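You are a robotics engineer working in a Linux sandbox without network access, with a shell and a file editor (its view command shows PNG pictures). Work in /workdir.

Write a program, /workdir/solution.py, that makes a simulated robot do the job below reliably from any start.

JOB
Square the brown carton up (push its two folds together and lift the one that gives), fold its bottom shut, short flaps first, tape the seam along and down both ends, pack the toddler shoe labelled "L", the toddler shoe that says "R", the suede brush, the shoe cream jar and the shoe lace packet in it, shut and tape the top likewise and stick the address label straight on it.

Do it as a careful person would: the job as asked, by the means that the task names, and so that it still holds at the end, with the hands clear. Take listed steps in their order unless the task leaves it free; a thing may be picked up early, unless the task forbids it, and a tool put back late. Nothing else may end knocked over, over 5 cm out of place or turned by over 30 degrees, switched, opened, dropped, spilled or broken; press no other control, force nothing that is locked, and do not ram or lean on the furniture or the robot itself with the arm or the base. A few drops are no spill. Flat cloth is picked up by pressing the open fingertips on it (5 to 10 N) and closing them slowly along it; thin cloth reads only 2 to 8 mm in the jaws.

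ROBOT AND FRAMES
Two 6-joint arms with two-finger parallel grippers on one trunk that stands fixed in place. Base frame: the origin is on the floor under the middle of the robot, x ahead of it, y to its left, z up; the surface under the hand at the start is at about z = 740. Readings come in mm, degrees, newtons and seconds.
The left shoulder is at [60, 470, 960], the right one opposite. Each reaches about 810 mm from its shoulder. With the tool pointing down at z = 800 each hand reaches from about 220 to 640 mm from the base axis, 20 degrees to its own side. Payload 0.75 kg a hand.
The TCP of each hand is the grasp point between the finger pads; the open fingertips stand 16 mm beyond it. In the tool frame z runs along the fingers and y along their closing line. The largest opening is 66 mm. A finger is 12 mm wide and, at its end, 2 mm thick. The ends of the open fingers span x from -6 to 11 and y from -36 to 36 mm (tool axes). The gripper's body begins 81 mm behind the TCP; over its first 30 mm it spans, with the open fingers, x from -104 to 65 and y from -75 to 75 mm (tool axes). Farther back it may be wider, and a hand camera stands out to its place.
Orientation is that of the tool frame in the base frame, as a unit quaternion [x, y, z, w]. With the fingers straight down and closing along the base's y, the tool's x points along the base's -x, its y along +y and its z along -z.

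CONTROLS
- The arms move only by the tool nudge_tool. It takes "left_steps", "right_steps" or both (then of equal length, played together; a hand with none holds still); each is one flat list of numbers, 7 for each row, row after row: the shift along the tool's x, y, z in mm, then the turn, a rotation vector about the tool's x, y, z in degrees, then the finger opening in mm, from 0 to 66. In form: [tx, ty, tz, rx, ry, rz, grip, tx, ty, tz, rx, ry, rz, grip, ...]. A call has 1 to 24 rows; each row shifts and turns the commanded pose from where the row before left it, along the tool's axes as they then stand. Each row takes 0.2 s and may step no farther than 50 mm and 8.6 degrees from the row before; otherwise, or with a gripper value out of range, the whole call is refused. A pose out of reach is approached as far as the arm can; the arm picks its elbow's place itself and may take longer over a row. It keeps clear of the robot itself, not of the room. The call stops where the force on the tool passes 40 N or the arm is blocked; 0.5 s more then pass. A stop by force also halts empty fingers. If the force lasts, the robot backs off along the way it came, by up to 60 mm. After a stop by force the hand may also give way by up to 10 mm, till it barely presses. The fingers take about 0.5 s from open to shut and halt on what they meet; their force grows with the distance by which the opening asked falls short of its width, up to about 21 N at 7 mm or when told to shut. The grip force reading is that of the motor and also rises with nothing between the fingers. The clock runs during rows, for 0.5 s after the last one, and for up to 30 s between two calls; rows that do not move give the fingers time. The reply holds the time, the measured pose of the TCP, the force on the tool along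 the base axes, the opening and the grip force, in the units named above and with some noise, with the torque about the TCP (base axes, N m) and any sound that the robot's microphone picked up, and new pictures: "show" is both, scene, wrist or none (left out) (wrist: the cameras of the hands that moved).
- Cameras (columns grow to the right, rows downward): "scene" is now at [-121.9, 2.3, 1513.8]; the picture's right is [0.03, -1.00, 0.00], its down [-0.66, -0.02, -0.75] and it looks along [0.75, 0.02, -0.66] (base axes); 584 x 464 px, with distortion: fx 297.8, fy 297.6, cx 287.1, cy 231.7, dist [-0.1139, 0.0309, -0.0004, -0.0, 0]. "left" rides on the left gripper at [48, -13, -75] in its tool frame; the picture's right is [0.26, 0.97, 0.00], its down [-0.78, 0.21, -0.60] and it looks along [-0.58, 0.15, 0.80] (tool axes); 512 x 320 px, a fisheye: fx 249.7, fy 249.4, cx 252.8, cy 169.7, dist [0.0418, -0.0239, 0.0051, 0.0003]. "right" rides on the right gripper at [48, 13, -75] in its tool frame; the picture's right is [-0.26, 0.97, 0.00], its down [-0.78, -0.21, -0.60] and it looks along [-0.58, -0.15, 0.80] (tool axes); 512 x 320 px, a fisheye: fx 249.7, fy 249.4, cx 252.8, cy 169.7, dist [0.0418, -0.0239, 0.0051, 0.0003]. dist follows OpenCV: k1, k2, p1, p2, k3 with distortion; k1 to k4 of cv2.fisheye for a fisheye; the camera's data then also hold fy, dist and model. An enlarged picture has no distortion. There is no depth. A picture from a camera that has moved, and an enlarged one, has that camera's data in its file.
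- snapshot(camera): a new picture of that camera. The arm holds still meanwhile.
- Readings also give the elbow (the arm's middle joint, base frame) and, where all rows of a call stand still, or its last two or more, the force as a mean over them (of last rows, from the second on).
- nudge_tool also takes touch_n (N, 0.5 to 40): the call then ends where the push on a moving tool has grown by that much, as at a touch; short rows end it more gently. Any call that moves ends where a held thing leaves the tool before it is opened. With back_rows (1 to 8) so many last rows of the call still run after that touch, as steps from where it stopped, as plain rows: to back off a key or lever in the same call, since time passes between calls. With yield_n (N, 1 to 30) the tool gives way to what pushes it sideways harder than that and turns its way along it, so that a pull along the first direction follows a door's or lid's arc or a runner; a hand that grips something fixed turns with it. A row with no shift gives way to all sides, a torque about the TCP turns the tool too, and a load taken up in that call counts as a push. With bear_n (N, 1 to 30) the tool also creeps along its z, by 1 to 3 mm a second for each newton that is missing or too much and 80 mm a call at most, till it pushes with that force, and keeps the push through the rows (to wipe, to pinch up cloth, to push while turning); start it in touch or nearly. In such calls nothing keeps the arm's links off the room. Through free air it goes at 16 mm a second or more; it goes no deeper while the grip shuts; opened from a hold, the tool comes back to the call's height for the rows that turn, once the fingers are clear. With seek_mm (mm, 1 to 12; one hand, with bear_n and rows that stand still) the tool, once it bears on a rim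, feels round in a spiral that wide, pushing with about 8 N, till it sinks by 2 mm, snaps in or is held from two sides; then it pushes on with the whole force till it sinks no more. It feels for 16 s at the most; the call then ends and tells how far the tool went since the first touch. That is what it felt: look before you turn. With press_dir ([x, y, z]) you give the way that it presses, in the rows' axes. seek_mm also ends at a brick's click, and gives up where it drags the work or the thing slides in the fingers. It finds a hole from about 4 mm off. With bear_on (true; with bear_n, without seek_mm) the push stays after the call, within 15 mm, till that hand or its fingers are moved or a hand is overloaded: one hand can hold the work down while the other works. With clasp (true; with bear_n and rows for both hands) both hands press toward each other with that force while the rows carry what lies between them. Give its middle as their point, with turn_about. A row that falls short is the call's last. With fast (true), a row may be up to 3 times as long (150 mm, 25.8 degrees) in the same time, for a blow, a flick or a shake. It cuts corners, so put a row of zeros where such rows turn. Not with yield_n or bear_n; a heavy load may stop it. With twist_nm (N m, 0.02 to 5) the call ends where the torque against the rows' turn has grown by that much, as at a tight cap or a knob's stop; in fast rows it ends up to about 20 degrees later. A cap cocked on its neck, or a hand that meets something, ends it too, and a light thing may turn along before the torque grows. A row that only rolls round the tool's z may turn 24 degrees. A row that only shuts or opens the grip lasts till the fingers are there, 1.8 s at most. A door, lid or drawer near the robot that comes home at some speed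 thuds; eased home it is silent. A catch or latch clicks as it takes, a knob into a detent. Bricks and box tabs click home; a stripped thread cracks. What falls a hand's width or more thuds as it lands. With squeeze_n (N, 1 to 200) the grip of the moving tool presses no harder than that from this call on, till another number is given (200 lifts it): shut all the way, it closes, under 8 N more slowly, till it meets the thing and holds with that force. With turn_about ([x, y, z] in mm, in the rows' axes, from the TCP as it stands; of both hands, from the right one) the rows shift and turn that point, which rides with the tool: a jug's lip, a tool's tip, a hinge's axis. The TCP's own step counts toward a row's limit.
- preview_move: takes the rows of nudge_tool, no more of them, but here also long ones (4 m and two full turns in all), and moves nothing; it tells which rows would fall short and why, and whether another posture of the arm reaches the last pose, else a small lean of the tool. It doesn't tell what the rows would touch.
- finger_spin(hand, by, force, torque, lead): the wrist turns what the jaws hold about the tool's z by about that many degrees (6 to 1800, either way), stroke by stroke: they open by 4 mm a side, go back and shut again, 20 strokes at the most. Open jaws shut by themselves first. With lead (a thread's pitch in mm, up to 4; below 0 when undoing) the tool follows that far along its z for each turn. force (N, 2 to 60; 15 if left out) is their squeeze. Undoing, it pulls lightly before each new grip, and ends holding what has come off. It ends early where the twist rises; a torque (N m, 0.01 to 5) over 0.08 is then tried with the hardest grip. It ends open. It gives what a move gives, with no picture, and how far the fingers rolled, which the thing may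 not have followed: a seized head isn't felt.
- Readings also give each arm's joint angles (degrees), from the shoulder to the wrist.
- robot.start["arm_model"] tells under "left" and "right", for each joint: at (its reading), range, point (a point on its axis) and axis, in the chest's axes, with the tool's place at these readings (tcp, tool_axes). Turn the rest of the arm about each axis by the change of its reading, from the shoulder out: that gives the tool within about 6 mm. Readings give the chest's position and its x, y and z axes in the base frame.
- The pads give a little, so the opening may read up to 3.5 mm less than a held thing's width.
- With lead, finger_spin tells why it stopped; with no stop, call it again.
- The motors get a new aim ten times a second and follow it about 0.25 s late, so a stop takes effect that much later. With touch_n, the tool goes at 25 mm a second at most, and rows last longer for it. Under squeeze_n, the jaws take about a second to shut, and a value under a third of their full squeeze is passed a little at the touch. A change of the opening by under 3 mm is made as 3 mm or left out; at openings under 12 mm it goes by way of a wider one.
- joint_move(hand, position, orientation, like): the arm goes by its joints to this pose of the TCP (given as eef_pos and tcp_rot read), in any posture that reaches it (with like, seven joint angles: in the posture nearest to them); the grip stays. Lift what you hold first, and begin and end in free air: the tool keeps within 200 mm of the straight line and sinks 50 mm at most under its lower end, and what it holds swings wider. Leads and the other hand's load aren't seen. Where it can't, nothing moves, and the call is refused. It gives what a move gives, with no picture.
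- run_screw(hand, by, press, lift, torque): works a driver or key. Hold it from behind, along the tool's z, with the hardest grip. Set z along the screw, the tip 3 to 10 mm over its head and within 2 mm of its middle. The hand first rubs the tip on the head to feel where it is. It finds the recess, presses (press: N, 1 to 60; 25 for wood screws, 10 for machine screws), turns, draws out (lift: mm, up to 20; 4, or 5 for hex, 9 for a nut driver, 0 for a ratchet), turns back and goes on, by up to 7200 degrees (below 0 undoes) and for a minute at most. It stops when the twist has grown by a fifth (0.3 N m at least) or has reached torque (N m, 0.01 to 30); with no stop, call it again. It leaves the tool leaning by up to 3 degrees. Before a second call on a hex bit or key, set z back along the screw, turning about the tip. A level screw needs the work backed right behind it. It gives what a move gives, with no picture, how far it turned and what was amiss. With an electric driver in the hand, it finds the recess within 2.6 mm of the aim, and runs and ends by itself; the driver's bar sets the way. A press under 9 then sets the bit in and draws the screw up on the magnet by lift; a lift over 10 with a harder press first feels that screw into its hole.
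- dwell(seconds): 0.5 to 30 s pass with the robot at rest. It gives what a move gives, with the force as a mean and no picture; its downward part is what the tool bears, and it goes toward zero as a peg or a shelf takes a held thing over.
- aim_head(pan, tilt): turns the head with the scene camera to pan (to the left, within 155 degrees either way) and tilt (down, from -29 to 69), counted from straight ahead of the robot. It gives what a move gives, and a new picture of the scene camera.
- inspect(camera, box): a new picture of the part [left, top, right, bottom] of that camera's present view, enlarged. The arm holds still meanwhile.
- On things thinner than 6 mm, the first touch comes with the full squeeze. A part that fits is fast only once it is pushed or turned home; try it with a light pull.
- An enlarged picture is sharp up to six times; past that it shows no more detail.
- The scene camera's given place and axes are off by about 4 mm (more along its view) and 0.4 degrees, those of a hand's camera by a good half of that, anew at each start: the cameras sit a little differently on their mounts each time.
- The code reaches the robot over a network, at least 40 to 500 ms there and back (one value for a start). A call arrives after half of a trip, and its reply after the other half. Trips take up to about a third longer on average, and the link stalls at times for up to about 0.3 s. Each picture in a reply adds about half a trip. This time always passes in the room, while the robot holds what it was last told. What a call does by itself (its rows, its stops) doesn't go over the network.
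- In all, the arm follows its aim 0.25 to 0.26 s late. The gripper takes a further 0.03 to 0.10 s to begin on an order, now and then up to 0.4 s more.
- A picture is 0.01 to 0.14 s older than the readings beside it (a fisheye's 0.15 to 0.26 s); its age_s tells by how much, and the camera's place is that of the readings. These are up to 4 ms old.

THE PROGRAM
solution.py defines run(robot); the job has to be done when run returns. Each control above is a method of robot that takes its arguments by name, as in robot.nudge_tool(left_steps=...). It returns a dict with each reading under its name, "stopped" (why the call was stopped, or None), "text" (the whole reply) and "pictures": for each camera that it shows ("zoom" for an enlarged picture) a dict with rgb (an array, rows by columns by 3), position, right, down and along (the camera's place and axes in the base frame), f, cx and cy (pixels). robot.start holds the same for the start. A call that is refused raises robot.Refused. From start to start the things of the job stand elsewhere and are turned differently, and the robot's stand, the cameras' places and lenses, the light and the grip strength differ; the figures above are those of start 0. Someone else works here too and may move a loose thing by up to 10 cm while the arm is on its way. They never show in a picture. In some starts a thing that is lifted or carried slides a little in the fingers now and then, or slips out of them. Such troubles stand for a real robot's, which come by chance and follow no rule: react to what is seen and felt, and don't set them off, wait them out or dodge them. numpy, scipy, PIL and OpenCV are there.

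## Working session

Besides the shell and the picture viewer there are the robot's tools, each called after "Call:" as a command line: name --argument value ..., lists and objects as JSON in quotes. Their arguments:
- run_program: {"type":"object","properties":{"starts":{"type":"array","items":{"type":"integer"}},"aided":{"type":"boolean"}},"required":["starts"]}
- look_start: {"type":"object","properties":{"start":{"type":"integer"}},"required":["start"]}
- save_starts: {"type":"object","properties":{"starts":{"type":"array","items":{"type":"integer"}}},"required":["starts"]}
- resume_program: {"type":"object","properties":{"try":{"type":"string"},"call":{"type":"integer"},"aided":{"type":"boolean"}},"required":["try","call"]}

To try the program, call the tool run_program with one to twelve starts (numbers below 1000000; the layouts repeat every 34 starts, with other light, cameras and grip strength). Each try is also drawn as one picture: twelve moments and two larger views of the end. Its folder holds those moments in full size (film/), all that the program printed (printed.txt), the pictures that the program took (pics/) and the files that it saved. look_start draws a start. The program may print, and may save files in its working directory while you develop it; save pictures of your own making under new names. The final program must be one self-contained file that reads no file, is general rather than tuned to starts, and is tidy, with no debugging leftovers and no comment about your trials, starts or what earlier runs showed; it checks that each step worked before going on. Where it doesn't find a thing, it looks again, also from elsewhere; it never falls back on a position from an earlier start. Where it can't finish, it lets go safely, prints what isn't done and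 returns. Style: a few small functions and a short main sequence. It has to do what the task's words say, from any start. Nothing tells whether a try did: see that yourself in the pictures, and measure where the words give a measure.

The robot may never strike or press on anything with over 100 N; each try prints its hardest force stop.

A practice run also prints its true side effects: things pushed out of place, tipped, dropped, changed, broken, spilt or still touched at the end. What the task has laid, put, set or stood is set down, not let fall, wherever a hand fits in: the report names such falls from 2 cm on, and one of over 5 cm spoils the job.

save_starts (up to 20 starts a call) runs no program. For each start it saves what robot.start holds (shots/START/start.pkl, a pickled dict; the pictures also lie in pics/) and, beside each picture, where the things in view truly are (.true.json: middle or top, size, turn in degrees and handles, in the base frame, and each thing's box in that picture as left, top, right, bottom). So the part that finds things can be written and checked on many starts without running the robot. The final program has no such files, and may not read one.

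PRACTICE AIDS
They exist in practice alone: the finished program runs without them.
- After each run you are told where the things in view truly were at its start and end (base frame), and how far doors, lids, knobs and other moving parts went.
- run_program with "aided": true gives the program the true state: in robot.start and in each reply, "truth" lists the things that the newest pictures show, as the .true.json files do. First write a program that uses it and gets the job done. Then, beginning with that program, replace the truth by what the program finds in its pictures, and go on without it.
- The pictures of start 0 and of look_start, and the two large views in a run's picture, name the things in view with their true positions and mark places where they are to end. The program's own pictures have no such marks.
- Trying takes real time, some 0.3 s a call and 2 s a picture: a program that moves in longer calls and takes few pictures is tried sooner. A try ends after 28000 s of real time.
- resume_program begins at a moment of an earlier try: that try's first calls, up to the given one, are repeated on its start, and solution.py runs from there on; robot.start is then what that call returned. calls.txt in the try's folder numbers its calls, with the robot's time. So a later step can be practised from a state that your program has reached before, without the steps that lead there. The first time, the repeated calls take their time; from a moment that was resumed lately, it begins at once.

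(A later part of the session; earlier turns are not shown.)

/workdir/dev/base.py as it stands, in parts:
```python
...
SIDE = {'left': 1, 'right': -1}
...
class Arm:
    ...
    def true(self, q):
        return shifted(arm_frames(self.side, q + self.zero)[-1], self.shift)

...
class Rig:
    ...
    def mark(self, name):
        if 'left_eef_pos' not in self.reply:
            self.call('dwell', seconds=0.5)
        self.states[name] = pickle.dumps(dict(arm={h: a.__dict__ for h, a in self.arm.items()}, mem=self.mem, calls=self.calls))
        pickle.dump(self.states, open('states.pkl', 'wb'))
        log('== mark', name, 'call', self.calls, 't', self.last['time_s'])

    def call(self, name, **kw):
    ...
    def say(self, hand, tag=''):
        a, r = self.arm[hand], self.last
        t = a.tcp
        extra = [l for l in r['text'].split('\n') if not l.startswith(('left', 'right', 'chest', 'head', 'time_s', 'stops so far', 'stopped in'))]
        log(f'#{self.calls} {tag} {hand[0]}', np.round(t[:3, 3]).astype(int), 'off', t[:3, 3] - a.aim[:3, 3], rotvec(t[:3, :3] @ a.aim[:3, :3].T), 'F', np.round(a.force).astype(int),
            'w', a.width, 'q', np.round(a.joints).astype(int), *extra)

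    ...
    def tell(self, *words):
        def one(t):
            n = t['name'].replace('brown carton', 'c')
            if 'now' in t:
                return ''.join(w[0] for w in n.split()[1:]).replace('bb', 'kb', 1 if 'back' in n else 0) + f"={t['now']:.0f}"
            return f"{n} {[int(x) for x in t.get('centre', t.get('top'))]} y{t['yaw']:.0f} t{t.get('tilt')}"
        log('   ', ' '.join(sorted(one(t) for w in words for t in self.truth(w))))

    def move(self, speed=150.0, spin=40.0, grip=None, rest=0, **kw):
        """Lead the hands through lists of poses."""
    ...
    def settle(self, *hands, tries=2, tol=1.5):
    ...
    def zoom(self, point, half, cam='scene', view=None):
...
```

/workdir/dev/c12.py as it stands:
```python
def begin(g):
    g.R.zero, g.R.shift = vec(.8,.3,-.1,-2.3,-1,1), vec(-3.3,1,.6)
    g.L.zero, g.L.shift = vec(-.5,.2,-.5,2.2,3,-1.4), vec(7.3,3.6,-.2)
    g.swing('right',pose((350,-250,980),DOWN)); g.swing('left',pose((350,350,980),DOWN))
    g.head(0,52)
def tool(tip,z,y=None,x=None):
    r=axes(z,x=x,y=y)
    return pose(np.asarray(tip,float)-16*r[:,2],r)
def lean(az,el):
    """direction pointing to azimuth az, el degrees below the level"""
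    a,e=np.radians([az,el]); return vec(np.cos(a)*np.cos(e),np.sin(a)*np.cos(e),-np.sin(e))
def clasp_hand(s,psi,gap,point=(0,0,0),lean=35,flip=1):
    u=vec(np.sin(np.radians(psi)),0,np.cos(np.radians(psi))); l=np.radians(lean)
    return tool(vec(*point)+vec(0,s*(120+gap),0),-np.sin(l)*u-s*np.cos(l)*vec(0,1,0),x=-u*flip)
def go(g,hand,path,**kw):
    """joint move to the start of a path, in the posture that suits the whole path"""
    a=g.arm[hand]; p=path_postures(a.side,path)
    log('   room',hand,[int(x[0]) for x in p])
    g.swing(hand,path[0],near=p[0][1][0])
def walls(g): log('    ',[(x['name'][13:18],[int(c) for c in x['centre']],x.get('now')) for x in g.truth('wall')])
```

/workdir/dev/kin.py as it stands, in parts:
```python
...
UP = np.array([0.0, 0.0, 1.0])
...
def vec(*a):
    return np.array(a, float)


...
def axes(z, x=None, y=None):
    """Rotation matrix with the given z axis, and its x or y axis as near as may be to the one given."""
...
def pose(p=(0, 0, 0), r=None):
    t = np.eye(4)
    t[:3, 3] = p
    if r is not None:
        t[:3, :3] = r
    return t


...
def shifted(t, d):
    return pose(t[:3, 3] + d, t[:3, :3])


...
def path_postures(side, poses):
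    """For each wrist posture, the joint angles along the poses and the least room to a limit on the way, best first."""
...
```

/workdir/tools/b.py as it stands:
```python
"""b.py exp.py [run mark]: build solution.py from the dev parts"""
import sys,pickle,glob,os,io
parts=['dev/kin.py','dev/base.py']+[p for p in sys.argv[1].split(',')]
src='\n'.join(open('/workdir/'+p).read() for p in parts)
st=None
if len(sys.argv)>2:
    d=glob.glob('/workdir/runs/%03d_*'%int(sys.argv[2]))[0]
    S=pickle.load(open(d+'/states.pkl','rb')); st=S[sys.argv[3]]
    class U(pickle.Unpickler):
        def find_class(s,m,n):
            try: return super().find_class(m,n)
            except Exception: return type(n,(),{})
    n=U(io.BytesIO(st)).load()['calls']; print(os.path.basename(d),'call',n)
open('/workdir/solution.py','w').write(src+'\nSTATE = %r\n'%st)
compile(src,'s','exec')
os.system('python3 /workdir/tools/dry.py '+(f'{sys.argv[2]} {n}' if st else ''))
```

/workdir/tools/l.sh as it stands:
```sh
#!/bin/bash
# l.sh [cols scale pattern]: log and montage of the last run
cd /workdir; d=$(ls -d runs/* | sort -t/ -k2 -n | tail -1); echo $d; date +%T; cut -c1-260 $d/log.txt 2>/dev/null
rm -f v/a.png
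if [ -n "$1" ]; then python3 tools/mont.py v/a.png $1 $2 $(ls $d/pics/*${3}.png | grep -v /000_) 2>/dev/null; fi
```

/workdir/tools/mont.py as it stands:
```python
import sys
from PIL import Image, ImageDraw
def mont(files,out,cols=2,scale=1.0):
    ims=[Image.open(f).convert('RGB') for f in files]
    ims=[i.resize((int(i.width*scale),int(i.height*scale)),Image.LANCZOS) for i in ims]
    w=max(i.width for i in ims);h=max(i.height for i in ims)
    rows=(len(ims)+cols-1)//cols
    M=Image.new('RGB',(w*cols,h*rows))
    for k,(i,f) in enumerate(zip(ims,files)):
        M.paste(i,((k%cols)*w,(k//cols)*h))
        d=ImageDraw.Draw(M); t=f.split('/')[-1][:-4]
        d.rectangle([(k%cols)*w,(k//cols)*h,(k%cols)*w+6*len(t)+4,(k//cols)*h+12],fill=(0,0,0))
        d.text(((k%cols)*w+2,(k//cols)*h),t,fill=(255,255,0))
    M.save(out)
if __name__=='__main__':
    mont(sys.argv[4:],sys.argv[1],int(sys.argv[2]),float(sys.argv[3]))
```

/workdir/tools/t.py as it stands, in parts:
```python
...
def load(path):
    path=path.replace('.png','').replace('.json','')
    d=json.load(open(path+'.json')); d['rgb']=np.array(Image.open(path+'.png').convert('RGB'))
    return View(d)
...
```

```bash
cd /workdir; tools/l.sh 2 0.7 zoom
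```

```text
runs/025_start12
21:47:47
   room left [32, 1]
   room right [35, 3]
#58  l [383  13 934] off [ 0.2  2.5 -7.7] [0.7 0.5 0.4] F [-8 11 -2] w 0.0 q [ 52  32  69  11  61 139]
#58  r [ 382 -135  934] off [-1.4 -0.9 -7.7] [-0.5  0.6 -0.1] F [-7 -5 -1] w 0.0 q [ 38  16  95  20  59 120]
    btf=1 bw=94 c [275, -143, 877] y-78 t90 c inside [359, -124, 921] y-78 tNone fbf=1 kbf=-3 lbf=1 ltf=0 lw=86 rbf=63
== mark s90 call 58 t 114.5
    bw=94 c [274, -143, 876] y-77 t90 c inside [359, -124, 921] y-77 tNone fbf=1 kbf=-3 lbf=1 ltf=0 lw=86 rbf=63 rtf=1
#60  l [382  12 920] off [-1.   1.  -3.4] [0.2 0.5 0.2] F [-7 10  1] w 0.0 q [ 53  35  67   9  64 140]
#60  r [ 381 -135  919] off [-2.   0.  -4.1] [-0.1  0.5  0.4] F [-6 -3  2] w 0.0 q [ 40  18  94  17  59 122]
    btf=1 bw=93 c [276, -150, 877] y-76 t90 c inside [360, -129, 922] y-76 tNone fbf=1 kbf=-4 lbf=2 ltf=0 lw=87 rbf=73
    btf=1 bw=93 c [276, -148, 876] y-77 t90 c inside [361, -128, 921] y-77 tNone fbf=1 kbf=-3 lbf=1 ltf=0 lw=87 rbf=73
#62  l [387  17 918] off [ 4.1 -7.  18.6] [-2.6 -1.4  0.1] F [ 4 -5 20] w 0.0 q [ 53  36  65   5  66 142]
#62  r [ 375 -139  898] off [-7.8  9.  -1.2] [0.8 0.3 1.5] F [-2  9  5] w 0.0 q [ 42  20  94  12  60 125]
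    btf=2 bw=90 c [279, -161, 876] y-76 t90 fbf=1 ftf=0 kbf=-2 lbf=1 ltf=0 lw=90 rbf=84
    bw=93 c [278, -153, 876] y-76 t90 c inside [362, -132, 921] y-76 tNone fbf=1 kbf=-3 lbf=0 ltf=0 lw=87 rbf=70 rw=87
== mark end call 66 t 132.8
```

View /workdir/v/a.png

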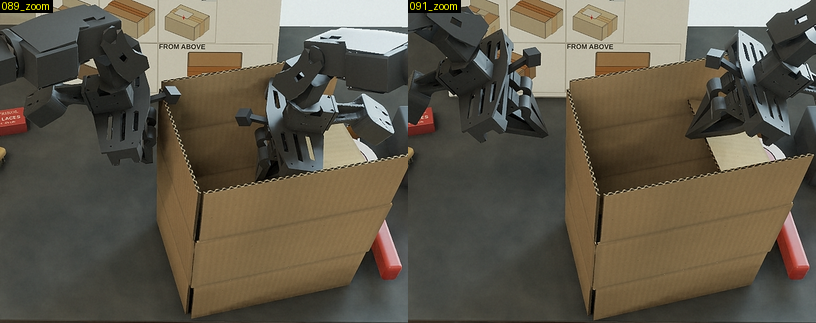

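```bash
cd /workdir
cat > dev/e16.py <<'E'
def main(g):
    K=pose((383,-62,876))
    def F(s,a,r=55):
        a=np.radians(a); d=vec(0,-s*np.sin(a),np.cos(a)); n=vec(0,s*np.cos(a),np.sin(a))
        el=np.interp(np.degrees(a),[0,90,140],[45,70,80])
        return K@tool(vec(0,s*122,47)+r*d+4*n,lean(-90*s,el),x=(0,-s,1))
    for h,s in SIDE.items():
        go(g,h,[shifted(F(s,-25),vec(0,s*120,80))]+[F(s,a) for a in range(-20,141,20)])
    def one(h,A,**k): g.move(**{h:[F(SIDE[h],a) for a in A]},speed=80,**k)
    g.move(left=F(1,-25),right=F(-1,35),grip=0); g.settle('left','right')
    for A in (range(40,91,10),[100],[110]):
        one('right',A,rest=2); g.say('right'); g.tell('carton')
    one('left',range(-20,91,10),rest=2); g.say('left'); g.tell('carton')
    for A in ([100],[110]):
        one('left',A,rest=2); g.say('left'); g.tell('carton')
    g.mark('shorts')
    g.zoom(vec(383,-62,920),200)
    one('left',range(100,19,-10),rest=4); g.tell('carton')
    one('right',range(100,19,-10),rest=4); g.tell('carton')
    g.call('dwell',seconds=5); g.tell('carton')
    g.zoom(vec(383,-62,920),200)
E
python3 tools/b.py dev/c12.py,dev/e16.py 23 end
```

```text
dry ok
room left [32, 1] room right [35, 3]
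023_start12 call 52
```

Call:
resume_program --try "023_start12" --call 52 --aided true

```text
start 12: the program ran to its end; ended at 137 s after 17 calls; force stops 0; side effects: none; picture: runs/026_start12/film.png
truly, at the start (base frame, mm): brown carton middle [441.0, 100.0, 742.0], turned -90.0 degrees; toddler shoe middle [371.0, 385.0, 762.0], turned 0.0 degrees; brown carton inside top [396.0, 100.0, 828.0], turned -90.0 degrees; toddler shoe middle [669.0, 396.0, 762.0], turned -71.0 degrees; suede brush middle [504.0, 267.0, 754.0], turned -34.0 degrees; shoe cream jar middle [558.0, 453.0, 759.0], turned -73.0 degrees; shoe lace packet middle [606.0, 263.0, 751.0], turned -88.0 degrees; address label middle [511.0, -450.0, 815.0], turned -90.0 degrees; brown carton back bottom flap middle [347.0, -70.0, 752.0], turned to 0.0 degrees (shut 90.0, open 0.0); brown carton back wall middle [441.0, -70.0, 752.0], turned to 178.0 degrees (shut 90.0, open 0.0); brown carton front bottom flap middle [347.0, 100.0, 742.0], turned to 0.0 degrees (shut 90.0, open 0.0); brown carton back top flap middle [535.0, -70.0, 752.0], turned to 0.0 degrees (shut 90.0, open 0.0); brown carton left bottom flap middle [351.0, 135.0, 749.0], turned to 0.0 degrees (shut 90.0, open 0.0); brown carton left wall middle [441.0, 135.0, 749.0], turned to 2.0 degrees (shut 90.0, open 0.0); red tape gun middle [455.0, -298.0, 769.0], turned 5.0 degrees; brown carton front top flap middle [535.0, 100.0, 742.0], turned to 0.0 degrees (shut 90.0, open 0.0)
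truly, at the end (base frame, mm): brown carton middle [280.0, -150.0, 876.0], turned -76.0 degrees; toddler shoe middle [371.0, 385.0, 762.0], turned 0.0 degrees; brown carton inside top [364.0, -129.0, 921.0], turned -76.0 degrees; toddler shoe middle [669.0, 396.0, 762.0], turned -71.0 degrees; suede brush middle [503.0, 280.0, 754.0], turned -23.0 degrees; shoe cream jar middle [558.0, 453.0, 759.0], turned -73.0 degrees; shoe lace packet middle [614.0, 265.0, 751.0], turned -77.0 degrees; address label middle [511.0, -450.0, 815.0], turned -90.0 degrees; brown carton right bottom flap middle [387.0, -211.0, 937.0], turned to 71.6 degrees (shut 90.0, open 0.0); brown carton left bottom flap middle [337.0, -16.0, 966.0], turned to 1.5 degrees (shut 90.0, open 0.0); brown carton back bottom flap middle [452.0, -116.0, 970.0], turned to -2.3 degrees (shut 90.0, open 0.0); brown carton front bottom flap middle [281.0, -149.0, 970.0], turned to 1.1 degrees (shut 90.0, open 0.0); brown carton right wall middle [395.0, -251.0, 876.0], turned to 87.0 degrees (shut 90.0, open 0.0); brown carton left wall middle [336.0, -15.0, 876.0], turned to 87.0 degrees (shut 90.0, open 0.0); brown carton back wall middle [451.0, -116.0, 876.0], turned to 93.0 degrees (shut 90.0, open 0.0); brown carton left top flap middle [336.0, -15.0, 787.0], turned to 0.1 degrees (shut 90.0, open 0.0)
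truly, parts that move: brown carton back bottom flap turns from 90 (shut) to 0 (open) degrees: 0 at the start, -2.3 to 0 on the way, -2.3 at the end; brown carton back wall turns from 90 (shut) to 0 (open) degrees: 178 at the start, 92.3 to 178 on the way, 93 at the end; brown carton front bottom flap turns from 90 (shut) to 0 (open) degrees: 0 at the start, 0 to 1.1 on the way, 1.1 at the end; brown carton back top flap turns from 90 (shut) to 0 (open) degrees: 0 at the start, 0 to 4.4 on the way, 2.7 at the end; brown carton left bottom flap turns from 90 (shut) to 0 (open) degrees: 0 at the start, 0 to 2.7 on the way, 1.5 at the end; brown carton left wall turns from 90 (shut) to 0 (open) degrees: 2 at the start, 2 to 87.7 on the way, 87 at the end; brown carton front top flap turns from 90 (shut) to 0 (open) degrees: 0 at the start, 0 to 0 on the way, 0 at the end; brown carton right bottom flap turns from 90 (shut) to 0 (open) degrees: 59.5 at the start, 59.5 to 109.3 on the way, 71.6 at the end
```

```bash
cd /workdir; tools/l.sh 2 0.7 zoom
```

```text
runs/026_start12
21:50:28
   room left [32, 1]
   room right [35, 3]
#58  r [ 384 -134  942] off [ 1.1  0.8 -0.4] [ 0.4 -0.2 -0.1] F [-5 -5  2] w 0.0 q [ 38  16  94  21  59 120]
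    btf=1 bw=92 c [298, -56, 876] y-91 t90 c inside [384, -57, 921] y-91 tNone fbf=1 kbf=-2 lbf=0 lw=88 rbf=89 rtf=-0
#59  r [ 384 -133  933] off [1.5 0.8 0.8] [ 0.3 -0.1  0.2] F [-7 -5  4] w 0.0 q [ 39  17  94  19  59 121]
    btf=1 bw=92 c [298, -56, 876] y-90 t90 c inside [384, -57, 921] y-90 tNone fbf=1 kbf=-1 lbf=0 lw=88 rbf=98 rtf=-0
#60  r [ 385 -135  924] off [1.6 0.7 0.5] [ 0.2  0.1 -0.1] F [-5 -5  4] w 0.0 q [ 40  18  93  17  60 123]
    btf=2 bw=92 c [298, -56, 876] y-91 t90 c inside [385, -57, 921] y-91 tNone fbf=1 kbf=-1 lbf=0 lw=88 rbf=109 rtf=-0
#61  l [383  12 936] off [-0.3  1.1 -6.4] [0.8 0.5 0.3] F [-7 10 -2] w 0.0 q [ 52  33  68  11  62 139]
    btf=1 bw=92 c [278, -149, 881] y-77 t92 c inside [364, -129, 924] y-77 tNone fbf=1 kbf=-1 lbf=1 ltf=0 lw=88 rbf=82
#62  l [384  10 934] off [0.5 0.4 1.4] [0.1 0.1 0.2] F [-4  7  6] w 0.0 q [ 52  34  67  10  63 140]
    btf=3 bw=93 c [279, -148, 879] y-77 t91 c inside [365, -128, 922] y-77 tNone fbf=1 kbf=-2 lbf=2 ltf=0 lw=87 rbf=73
#63  l [384  10 934] off [ 0.9 -1.1 10.2] [-1.  -0.4  0.3] F [-7 12 11] w 0.0 q [ 53  34  66   9  64 141]
    btf=4 bw=93 c [281, -148, 876] y-77 t90 c inside [365, -128, 921] y-77 tNone fbf=1 kbf=-2 lbf=3 ltf=0 lw=87 rbf=72
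== mark shorts call 63 t 121.8
    btf=3 bw=93 c [280, -149, 877] y-76 t90 c inside [364, -129, 921] y-76 tNone fbf=1 kbf=-2 lbf=2 lw=87 rbf=72 rw=87
    bw=93 c [280, -150, 876] y-76 t90 c inside [364, -129, 921] y-76 tNone fbf=1 kbf=-2 lbf=2 lw=87 rbf=72 rtf=1 rw=87
    bw=93 c [280, -150, 876] y-76 t90 c inside [364, -129, 921] y-76 tNone fbf=1 kbf=-2 lbf=2 lw=87 rbf=72 rtf=1 rw=87
== mark end call 69 t 136.4
```

```bash
cd /workdir
cat > /tmp/r2.py <<'E'
import sys; sys.path.insert(0,'/workdir/tools')
from t import *
def tool(tip,z,y=None,x=None):
    r=axes(z,x=x,y=y); return pose(np.asarray(tip,float)-16*r[:,2],r)
def hand(p,t,phi,rho,flip):
    f=np.radians(phi); x=-(np.cos(f)*UP+np.sin(f)*t); y=-(np.cos(f)*t-np.sin(f)*UP)
    G=pose(p,np.c_[x,y,np.cross(x,y)])@pose((-142,51.5,1))
    r=np.radians(rho)
    return G@tool((-62,-15,-3),(np.cos(r),0,-np.sin(r)),y=(0,flip,0))
for top in (930,845):
 for c in ((350,-100),(383,-62),(400,0),(420,30)):
  print(top,c)
  for rho in (-30,0,21.5,45):
    row=[]
    for az in range(0,360,30):
        t=vec(np.cos(np.radians(az)),np.sin(np.radians(az)),0); C=vec(*c,top)
        keys=[(-135,-45,10),(-135,5,15),(-110,11,35),(0,11,35),(110,11,35),(135,0,55),(135,-45,55)]
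        best=-99
        for flip in (1,-1):
            p=path_postures(-1,[hand(C+s*t+h*UP,t,phi,rho,flip) for s,h,phi in keys])
            if p: best=max(best,p[0][0])
        row.append('  .' if best<-50 else '%3d'%best)
    print('   rho %5.1f'%rho,*row)
print('            ',*['%3d'%a for a in range(0,360,30)])
E
python3 /tmp/r2.py
```

```text
930 (350, -100)
   rho -30.0   .   .   .   .   .   .   .   .   .   0  28   .
   rho   0.0   .   .   .   .   .   .   .   .   .   .   .   .
   rho  21.5   .   .   .   .   .  14   9   .   .   .   .   .
   rho  45.0   .   .   .   .   .  14  20   .   .   .   .   .
930 (383, -62)
   rho -30.0   .   .   .   .   .   .   .   .   .   .  25   .
   rho   0.0   .   .   .   .   .   .   .   .   .   .   .   .
   rho  21.5   .   .   .   .   .   .   .   .   .   .   .   .
   rho  45.0   .   .   .   .   .  18  13   .   .   .   .   .
930 (400, 0)
   rho -30.0   .   .   .   .   .   .   .   .   .   .   .   .
   rho   0.0   .   .   .   .   .   .   .   .   .   .   .   .
   rho  21.5   .   .   .   .   .   .   .   .   .   .   .   .
   rho  45.0   .   .   .   .   .  23   .   .   .   .   .   .
930 (420, 30)
   rho -30.0   .   .   .   .   .   .   .   .   .   .   .   .
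   rho   0.0   .   .   .   .   .   .   .   .   .   .   .   .
   rho  21.5   .   .   .   .   .   .   .   .   .   .   .   .
   rho  45.0   .   .   .   .   .   .   .   .   .   .   .   .
845 (350, -100)
   rho -30.0   .   .   .   .   .   .   .   .   .   1  20   .
   rho   0.0   .   .   .   .   .   .   9   .   .   .  16   .
   rho  21.5   .   .   .   .   .  24  22 -17   .   .   .   .
   rho  45.0   .   .   .   .   .  -4   4   .   .   .   .   .
845 (383, -62)
   rho -30.0   .   .   .   .   .   .   .   .   .  -2  23   .
   rho   0.0   .   .   .   .   .   .   .   .   .   .   .   .
   rho  21.5   .   .   .   .   .  17  11   .   .   .   .   .
   rho  45.0   .   .   .   .   .   1   5   .   .   .   .   .
845 (400, 0)
   rho -30.0   .   .   .   .   .   .   .   .   .   .  20   .
   rho   0.0   .   .   .   .   .   .   .   .   .   .   .   .
   rho  21.5   .   .   .   .   .   .   .   .   .   .   .   .
   rho  45.0   .   .   .   .   .  10  11   .   .   .   .   .
845 (420, 30)
   rho -30.0   .   .   .   .   .   .   .   .   .   .   .   .
   rho   0.0   .   .   .   .   .   .   .   .   .   .   .   .
   rho  21.5   .   .   .   .   .   .   .   .   .   .   .   .
   rho  45.0   .   .   .   .   .  14   .   .   .   .   .   .
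               0  30  60  90 120 150 180 210 240 270 300 330
```

```bash
cd /workdir; ls runs/00[5689]_*/pics/*.png runs/01[012]_*/pics/*.png | grep -v /000_ | sed 's/runs\///; s/_start[0-9]*\/pics//' | tr '\n' ' '
```

```text
005/015_right.png 005/016_zoom.png 005/019_zoom.png 005/021_right.png 005/022_zoom.png 005/025_right.png 005/026_zoom.png 005/028_right.png 005/031_right.png 006/002_scene.png 006/003_zoom.png 006/006_right.png 006/007_zoom.png 006/011_right.png 006/012_zoom.png 006/017_right.png 008/003_scene.png 008/008_zoom.png 008/013_zoom.png 008/018_zoom.png 009/003_scene.png 009/009_right.png 009/018_right.png 009/019_zoom.png 010/003_scene.png 010/012_right.png 010/013_zoom.png 010/017_right.png 010/018_zoom.png 011/027_zoom.png 011/037_zoom.png 011/041_zoom.png 011/044_zoom.png 012/035_zoom.png 012/040_zoom.png 012/044_zoom.png 
```

```bash
cd /workdir; python3 tools/mont.py v/a.png 3 0.8 runs/005*/pics/016_zoom.png runs/005*/pics/022_zoom.png runs/005*/pics/026_zoom.png runs/006*/pics/007_zoom.png runs/006*/pics/012_zoom.png runs/012*/pics/035_zoom.png
```

```text
(no output)
```

View /workdir/v/a.png

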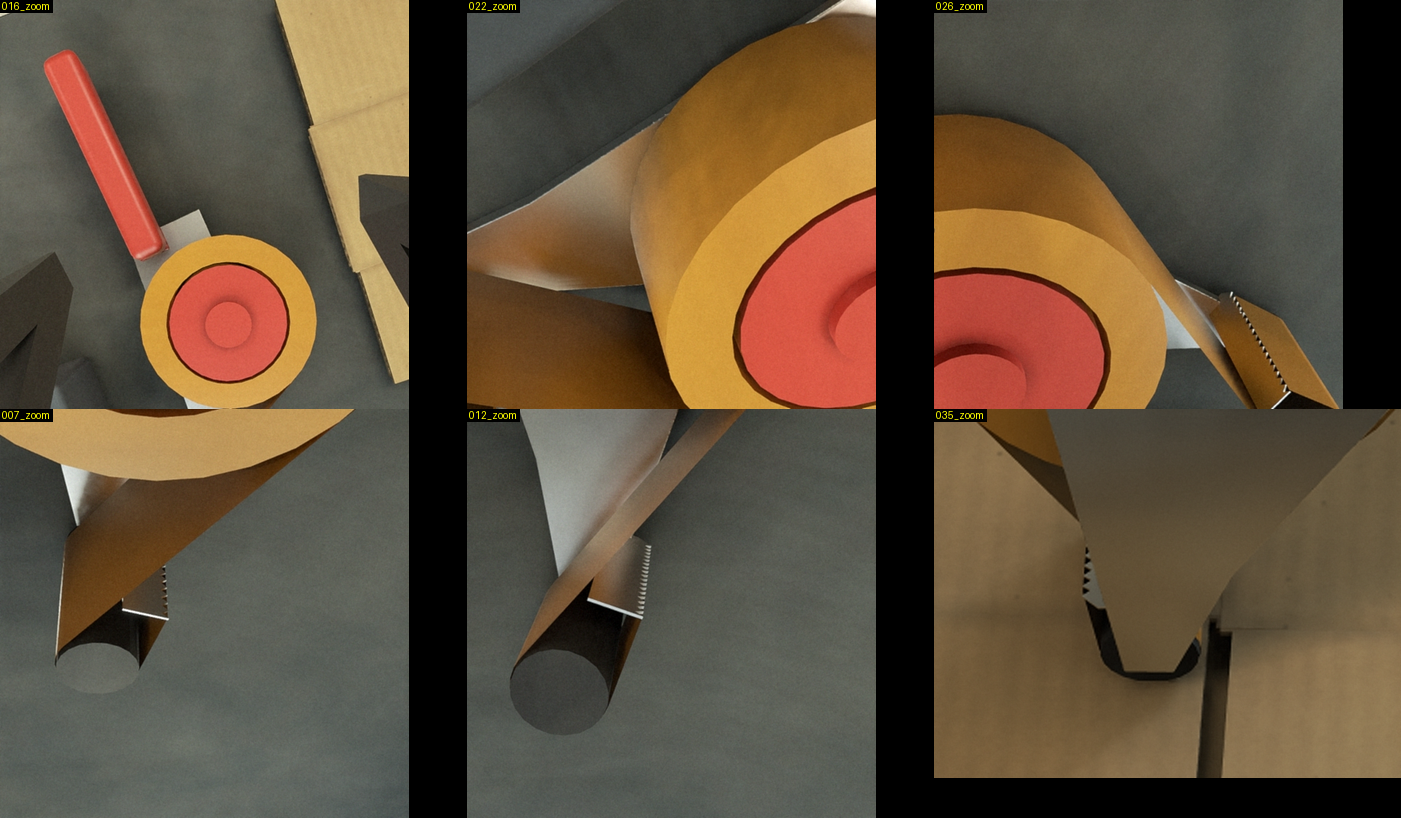

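```bash
cd /workdir; cat > /tmp/r3.py <<'E'
import sys; sys.path.insert(0,'/workdir/tools')
from t import *
def tool(tip,z,y=None,x=None):
    r=axes(z,x=x,y=y); return pose(np.asarray(tip,float)-16*r[:,2],r)
def hand(p,t,phi,rho,flip,gx):
    f=np.radians(phi); x=-(np.cos(f)*UP+np.sin(f)*t); y=-(np.cos(f)*t-np.sin(f)*UP)
    G=pose(p,np.c_[x,y,np.cross(x,y)])@pose((-142,51.5,1))
    r=np.radians(rho)
    return G@tool((gx,-15,-3),(np.cos(r),0,-np.sin(r)),y=(0,flip,0))
AZ=[135,150,165,180,270,280,290,300,310,320]
for top in (930,):
 for c in ((350,-100),(350,-40),(380,-70),(380,-30),(400,0)):
  print(top,c)
  for rho,gx in ((-45,-80),(-35,-80),(-25,-80),(22,-45),(35,-45)):
    row=[]
    for az in AZ:
        t=vec(np.cos(np.radians(az)),np.sin(np.radians(az)),0); C=vec(*c,top)
        keys=[(-140,-45,8),(-135,5,12),(-110,11,25),(0,11,35),(110,11,35),(135,0,55),(135,-45,55)]
        best=-99
        for flip in (1,-1):
            p=path_postures(-1,[hand(C+s*t+h*UP,t,phi,rho,flip,gx) for s,h,phi in keys])
            if p: best=max(best,p[0][0])
        row.append('  .' if best<-50 else '%3d'%best)
    print('   rho %5.1f'%rho,*row)
print('            ',*['%3d'%a for a in AZ])
E
python3 /tmp/r3.py; python3 - <<'E'
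import json,glob
for n in range(34):
    d={}
    for f in glob.glob(f'/workdir/shots/{n}/pics/*.true.json'):
        j=json.load(open(f))
        for t in (j if isinstance(j,list) else j['things']): d[t['name']]=t
    c=d['brown carton']; g=d.get('red tape gun'); l=d.get('address label'); b=d.get('brown carton back bottom flap') 
    f=lambda t: t and (int(t['centre'][0]),int(t['centre'][1]),int(t['yaw']))
    print(n,f(c),'gun',f(g),'lab',f(l),b and [int(x) for x in b['centre'][:2]],end=' | ' if n%2==0 else '\n')
E
```

```text
930 (350, -100)
   rho -45.0   .   .   .   .  -6  16  19  15  22  30
   rho -35.0   .   .   .   .   .  19  25  25  30  21
   rho -25.0   .   .   .   .   .   .  14  30  21   .
   rho  22.0   .  19  32   8   .   .   .   .   .   .
   rho  35.0   .  31  23  27   .   .   .   .   .   .
930 (350, -40)
   rho -45.0   .   .   .   .   .   .  20  20  23  31
   rho -35.0   .   .   .   .   .   .   .  19  32  19
   rho -25.0   .   .   .   .   .   .   .   .   .   .
   rho  22.0   .   .   .   .   .   .   .   .   .   .
   rho  35.0   .  27  29  12   .   .   .   .   .   .
930 (380, -70)
   rho -45.0   .   .   .   .   .   6  23  20  26  28
   rho -35.0   .   .   .   .   .   .   4  29  34   .
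   rho -25.0   .   .   .   .   .   .   .   .  18   .
   rho  22.0   .  13   .   .   .   .   .   .   .   .
   rho  35.0   .  34  27  -3   .   .   .   .   .   .
930 (380, -30)
   rho -45.0   .   .   .   .   .   .   .  22  26  27
   rho -35.0   .   .   .   .   .   .   .   .  27   .
   rho -25.0   .   .   .   .   .   .   .   .   .   .
   rho  22.0   .   .   .   .   .   .   .   .   .   .
   rho  35.0   .  26  29   .   .   .   .   .   .   .
930 (400, 0)
   rho -45.0   .   .   .   .   .   .   .   .  28   .
   rho -35.0   .   .   .   .   .   .   .   .   .   .
   rho -25.0   .   .   .   .   .   .   .   .   .   .
   rho  22.0   .   .   .   .   .   .   .   .   .   .
   rho  35.0   .   .   .   .   .   .   .   .   .   .
             135 150 165 180 270 280 290 300 310 320Traceback (most recent call last):
  File "<stdin>", line 7, in <module>
KeyError: 'brown carton'
```

```bash
cd /workdir; ls; ls dev tools
```

```text
dev
pics
runs
shots
solution.py
start0
tools
v
dev:
base.py
c12.py
e1.py
e10.py
e11.py
e12.py
e13.py
e14.py
e15.py
e16.py
e2.py
e3.py
e4.py
e5.py
e6.py
e7.py
e8.py
e9.py
kin.py

tools:
b.py
cal1.py
cal2.py
cal3.py
cal4.py
dry.py
l.sh
mont.py
t.py
tr.py
```

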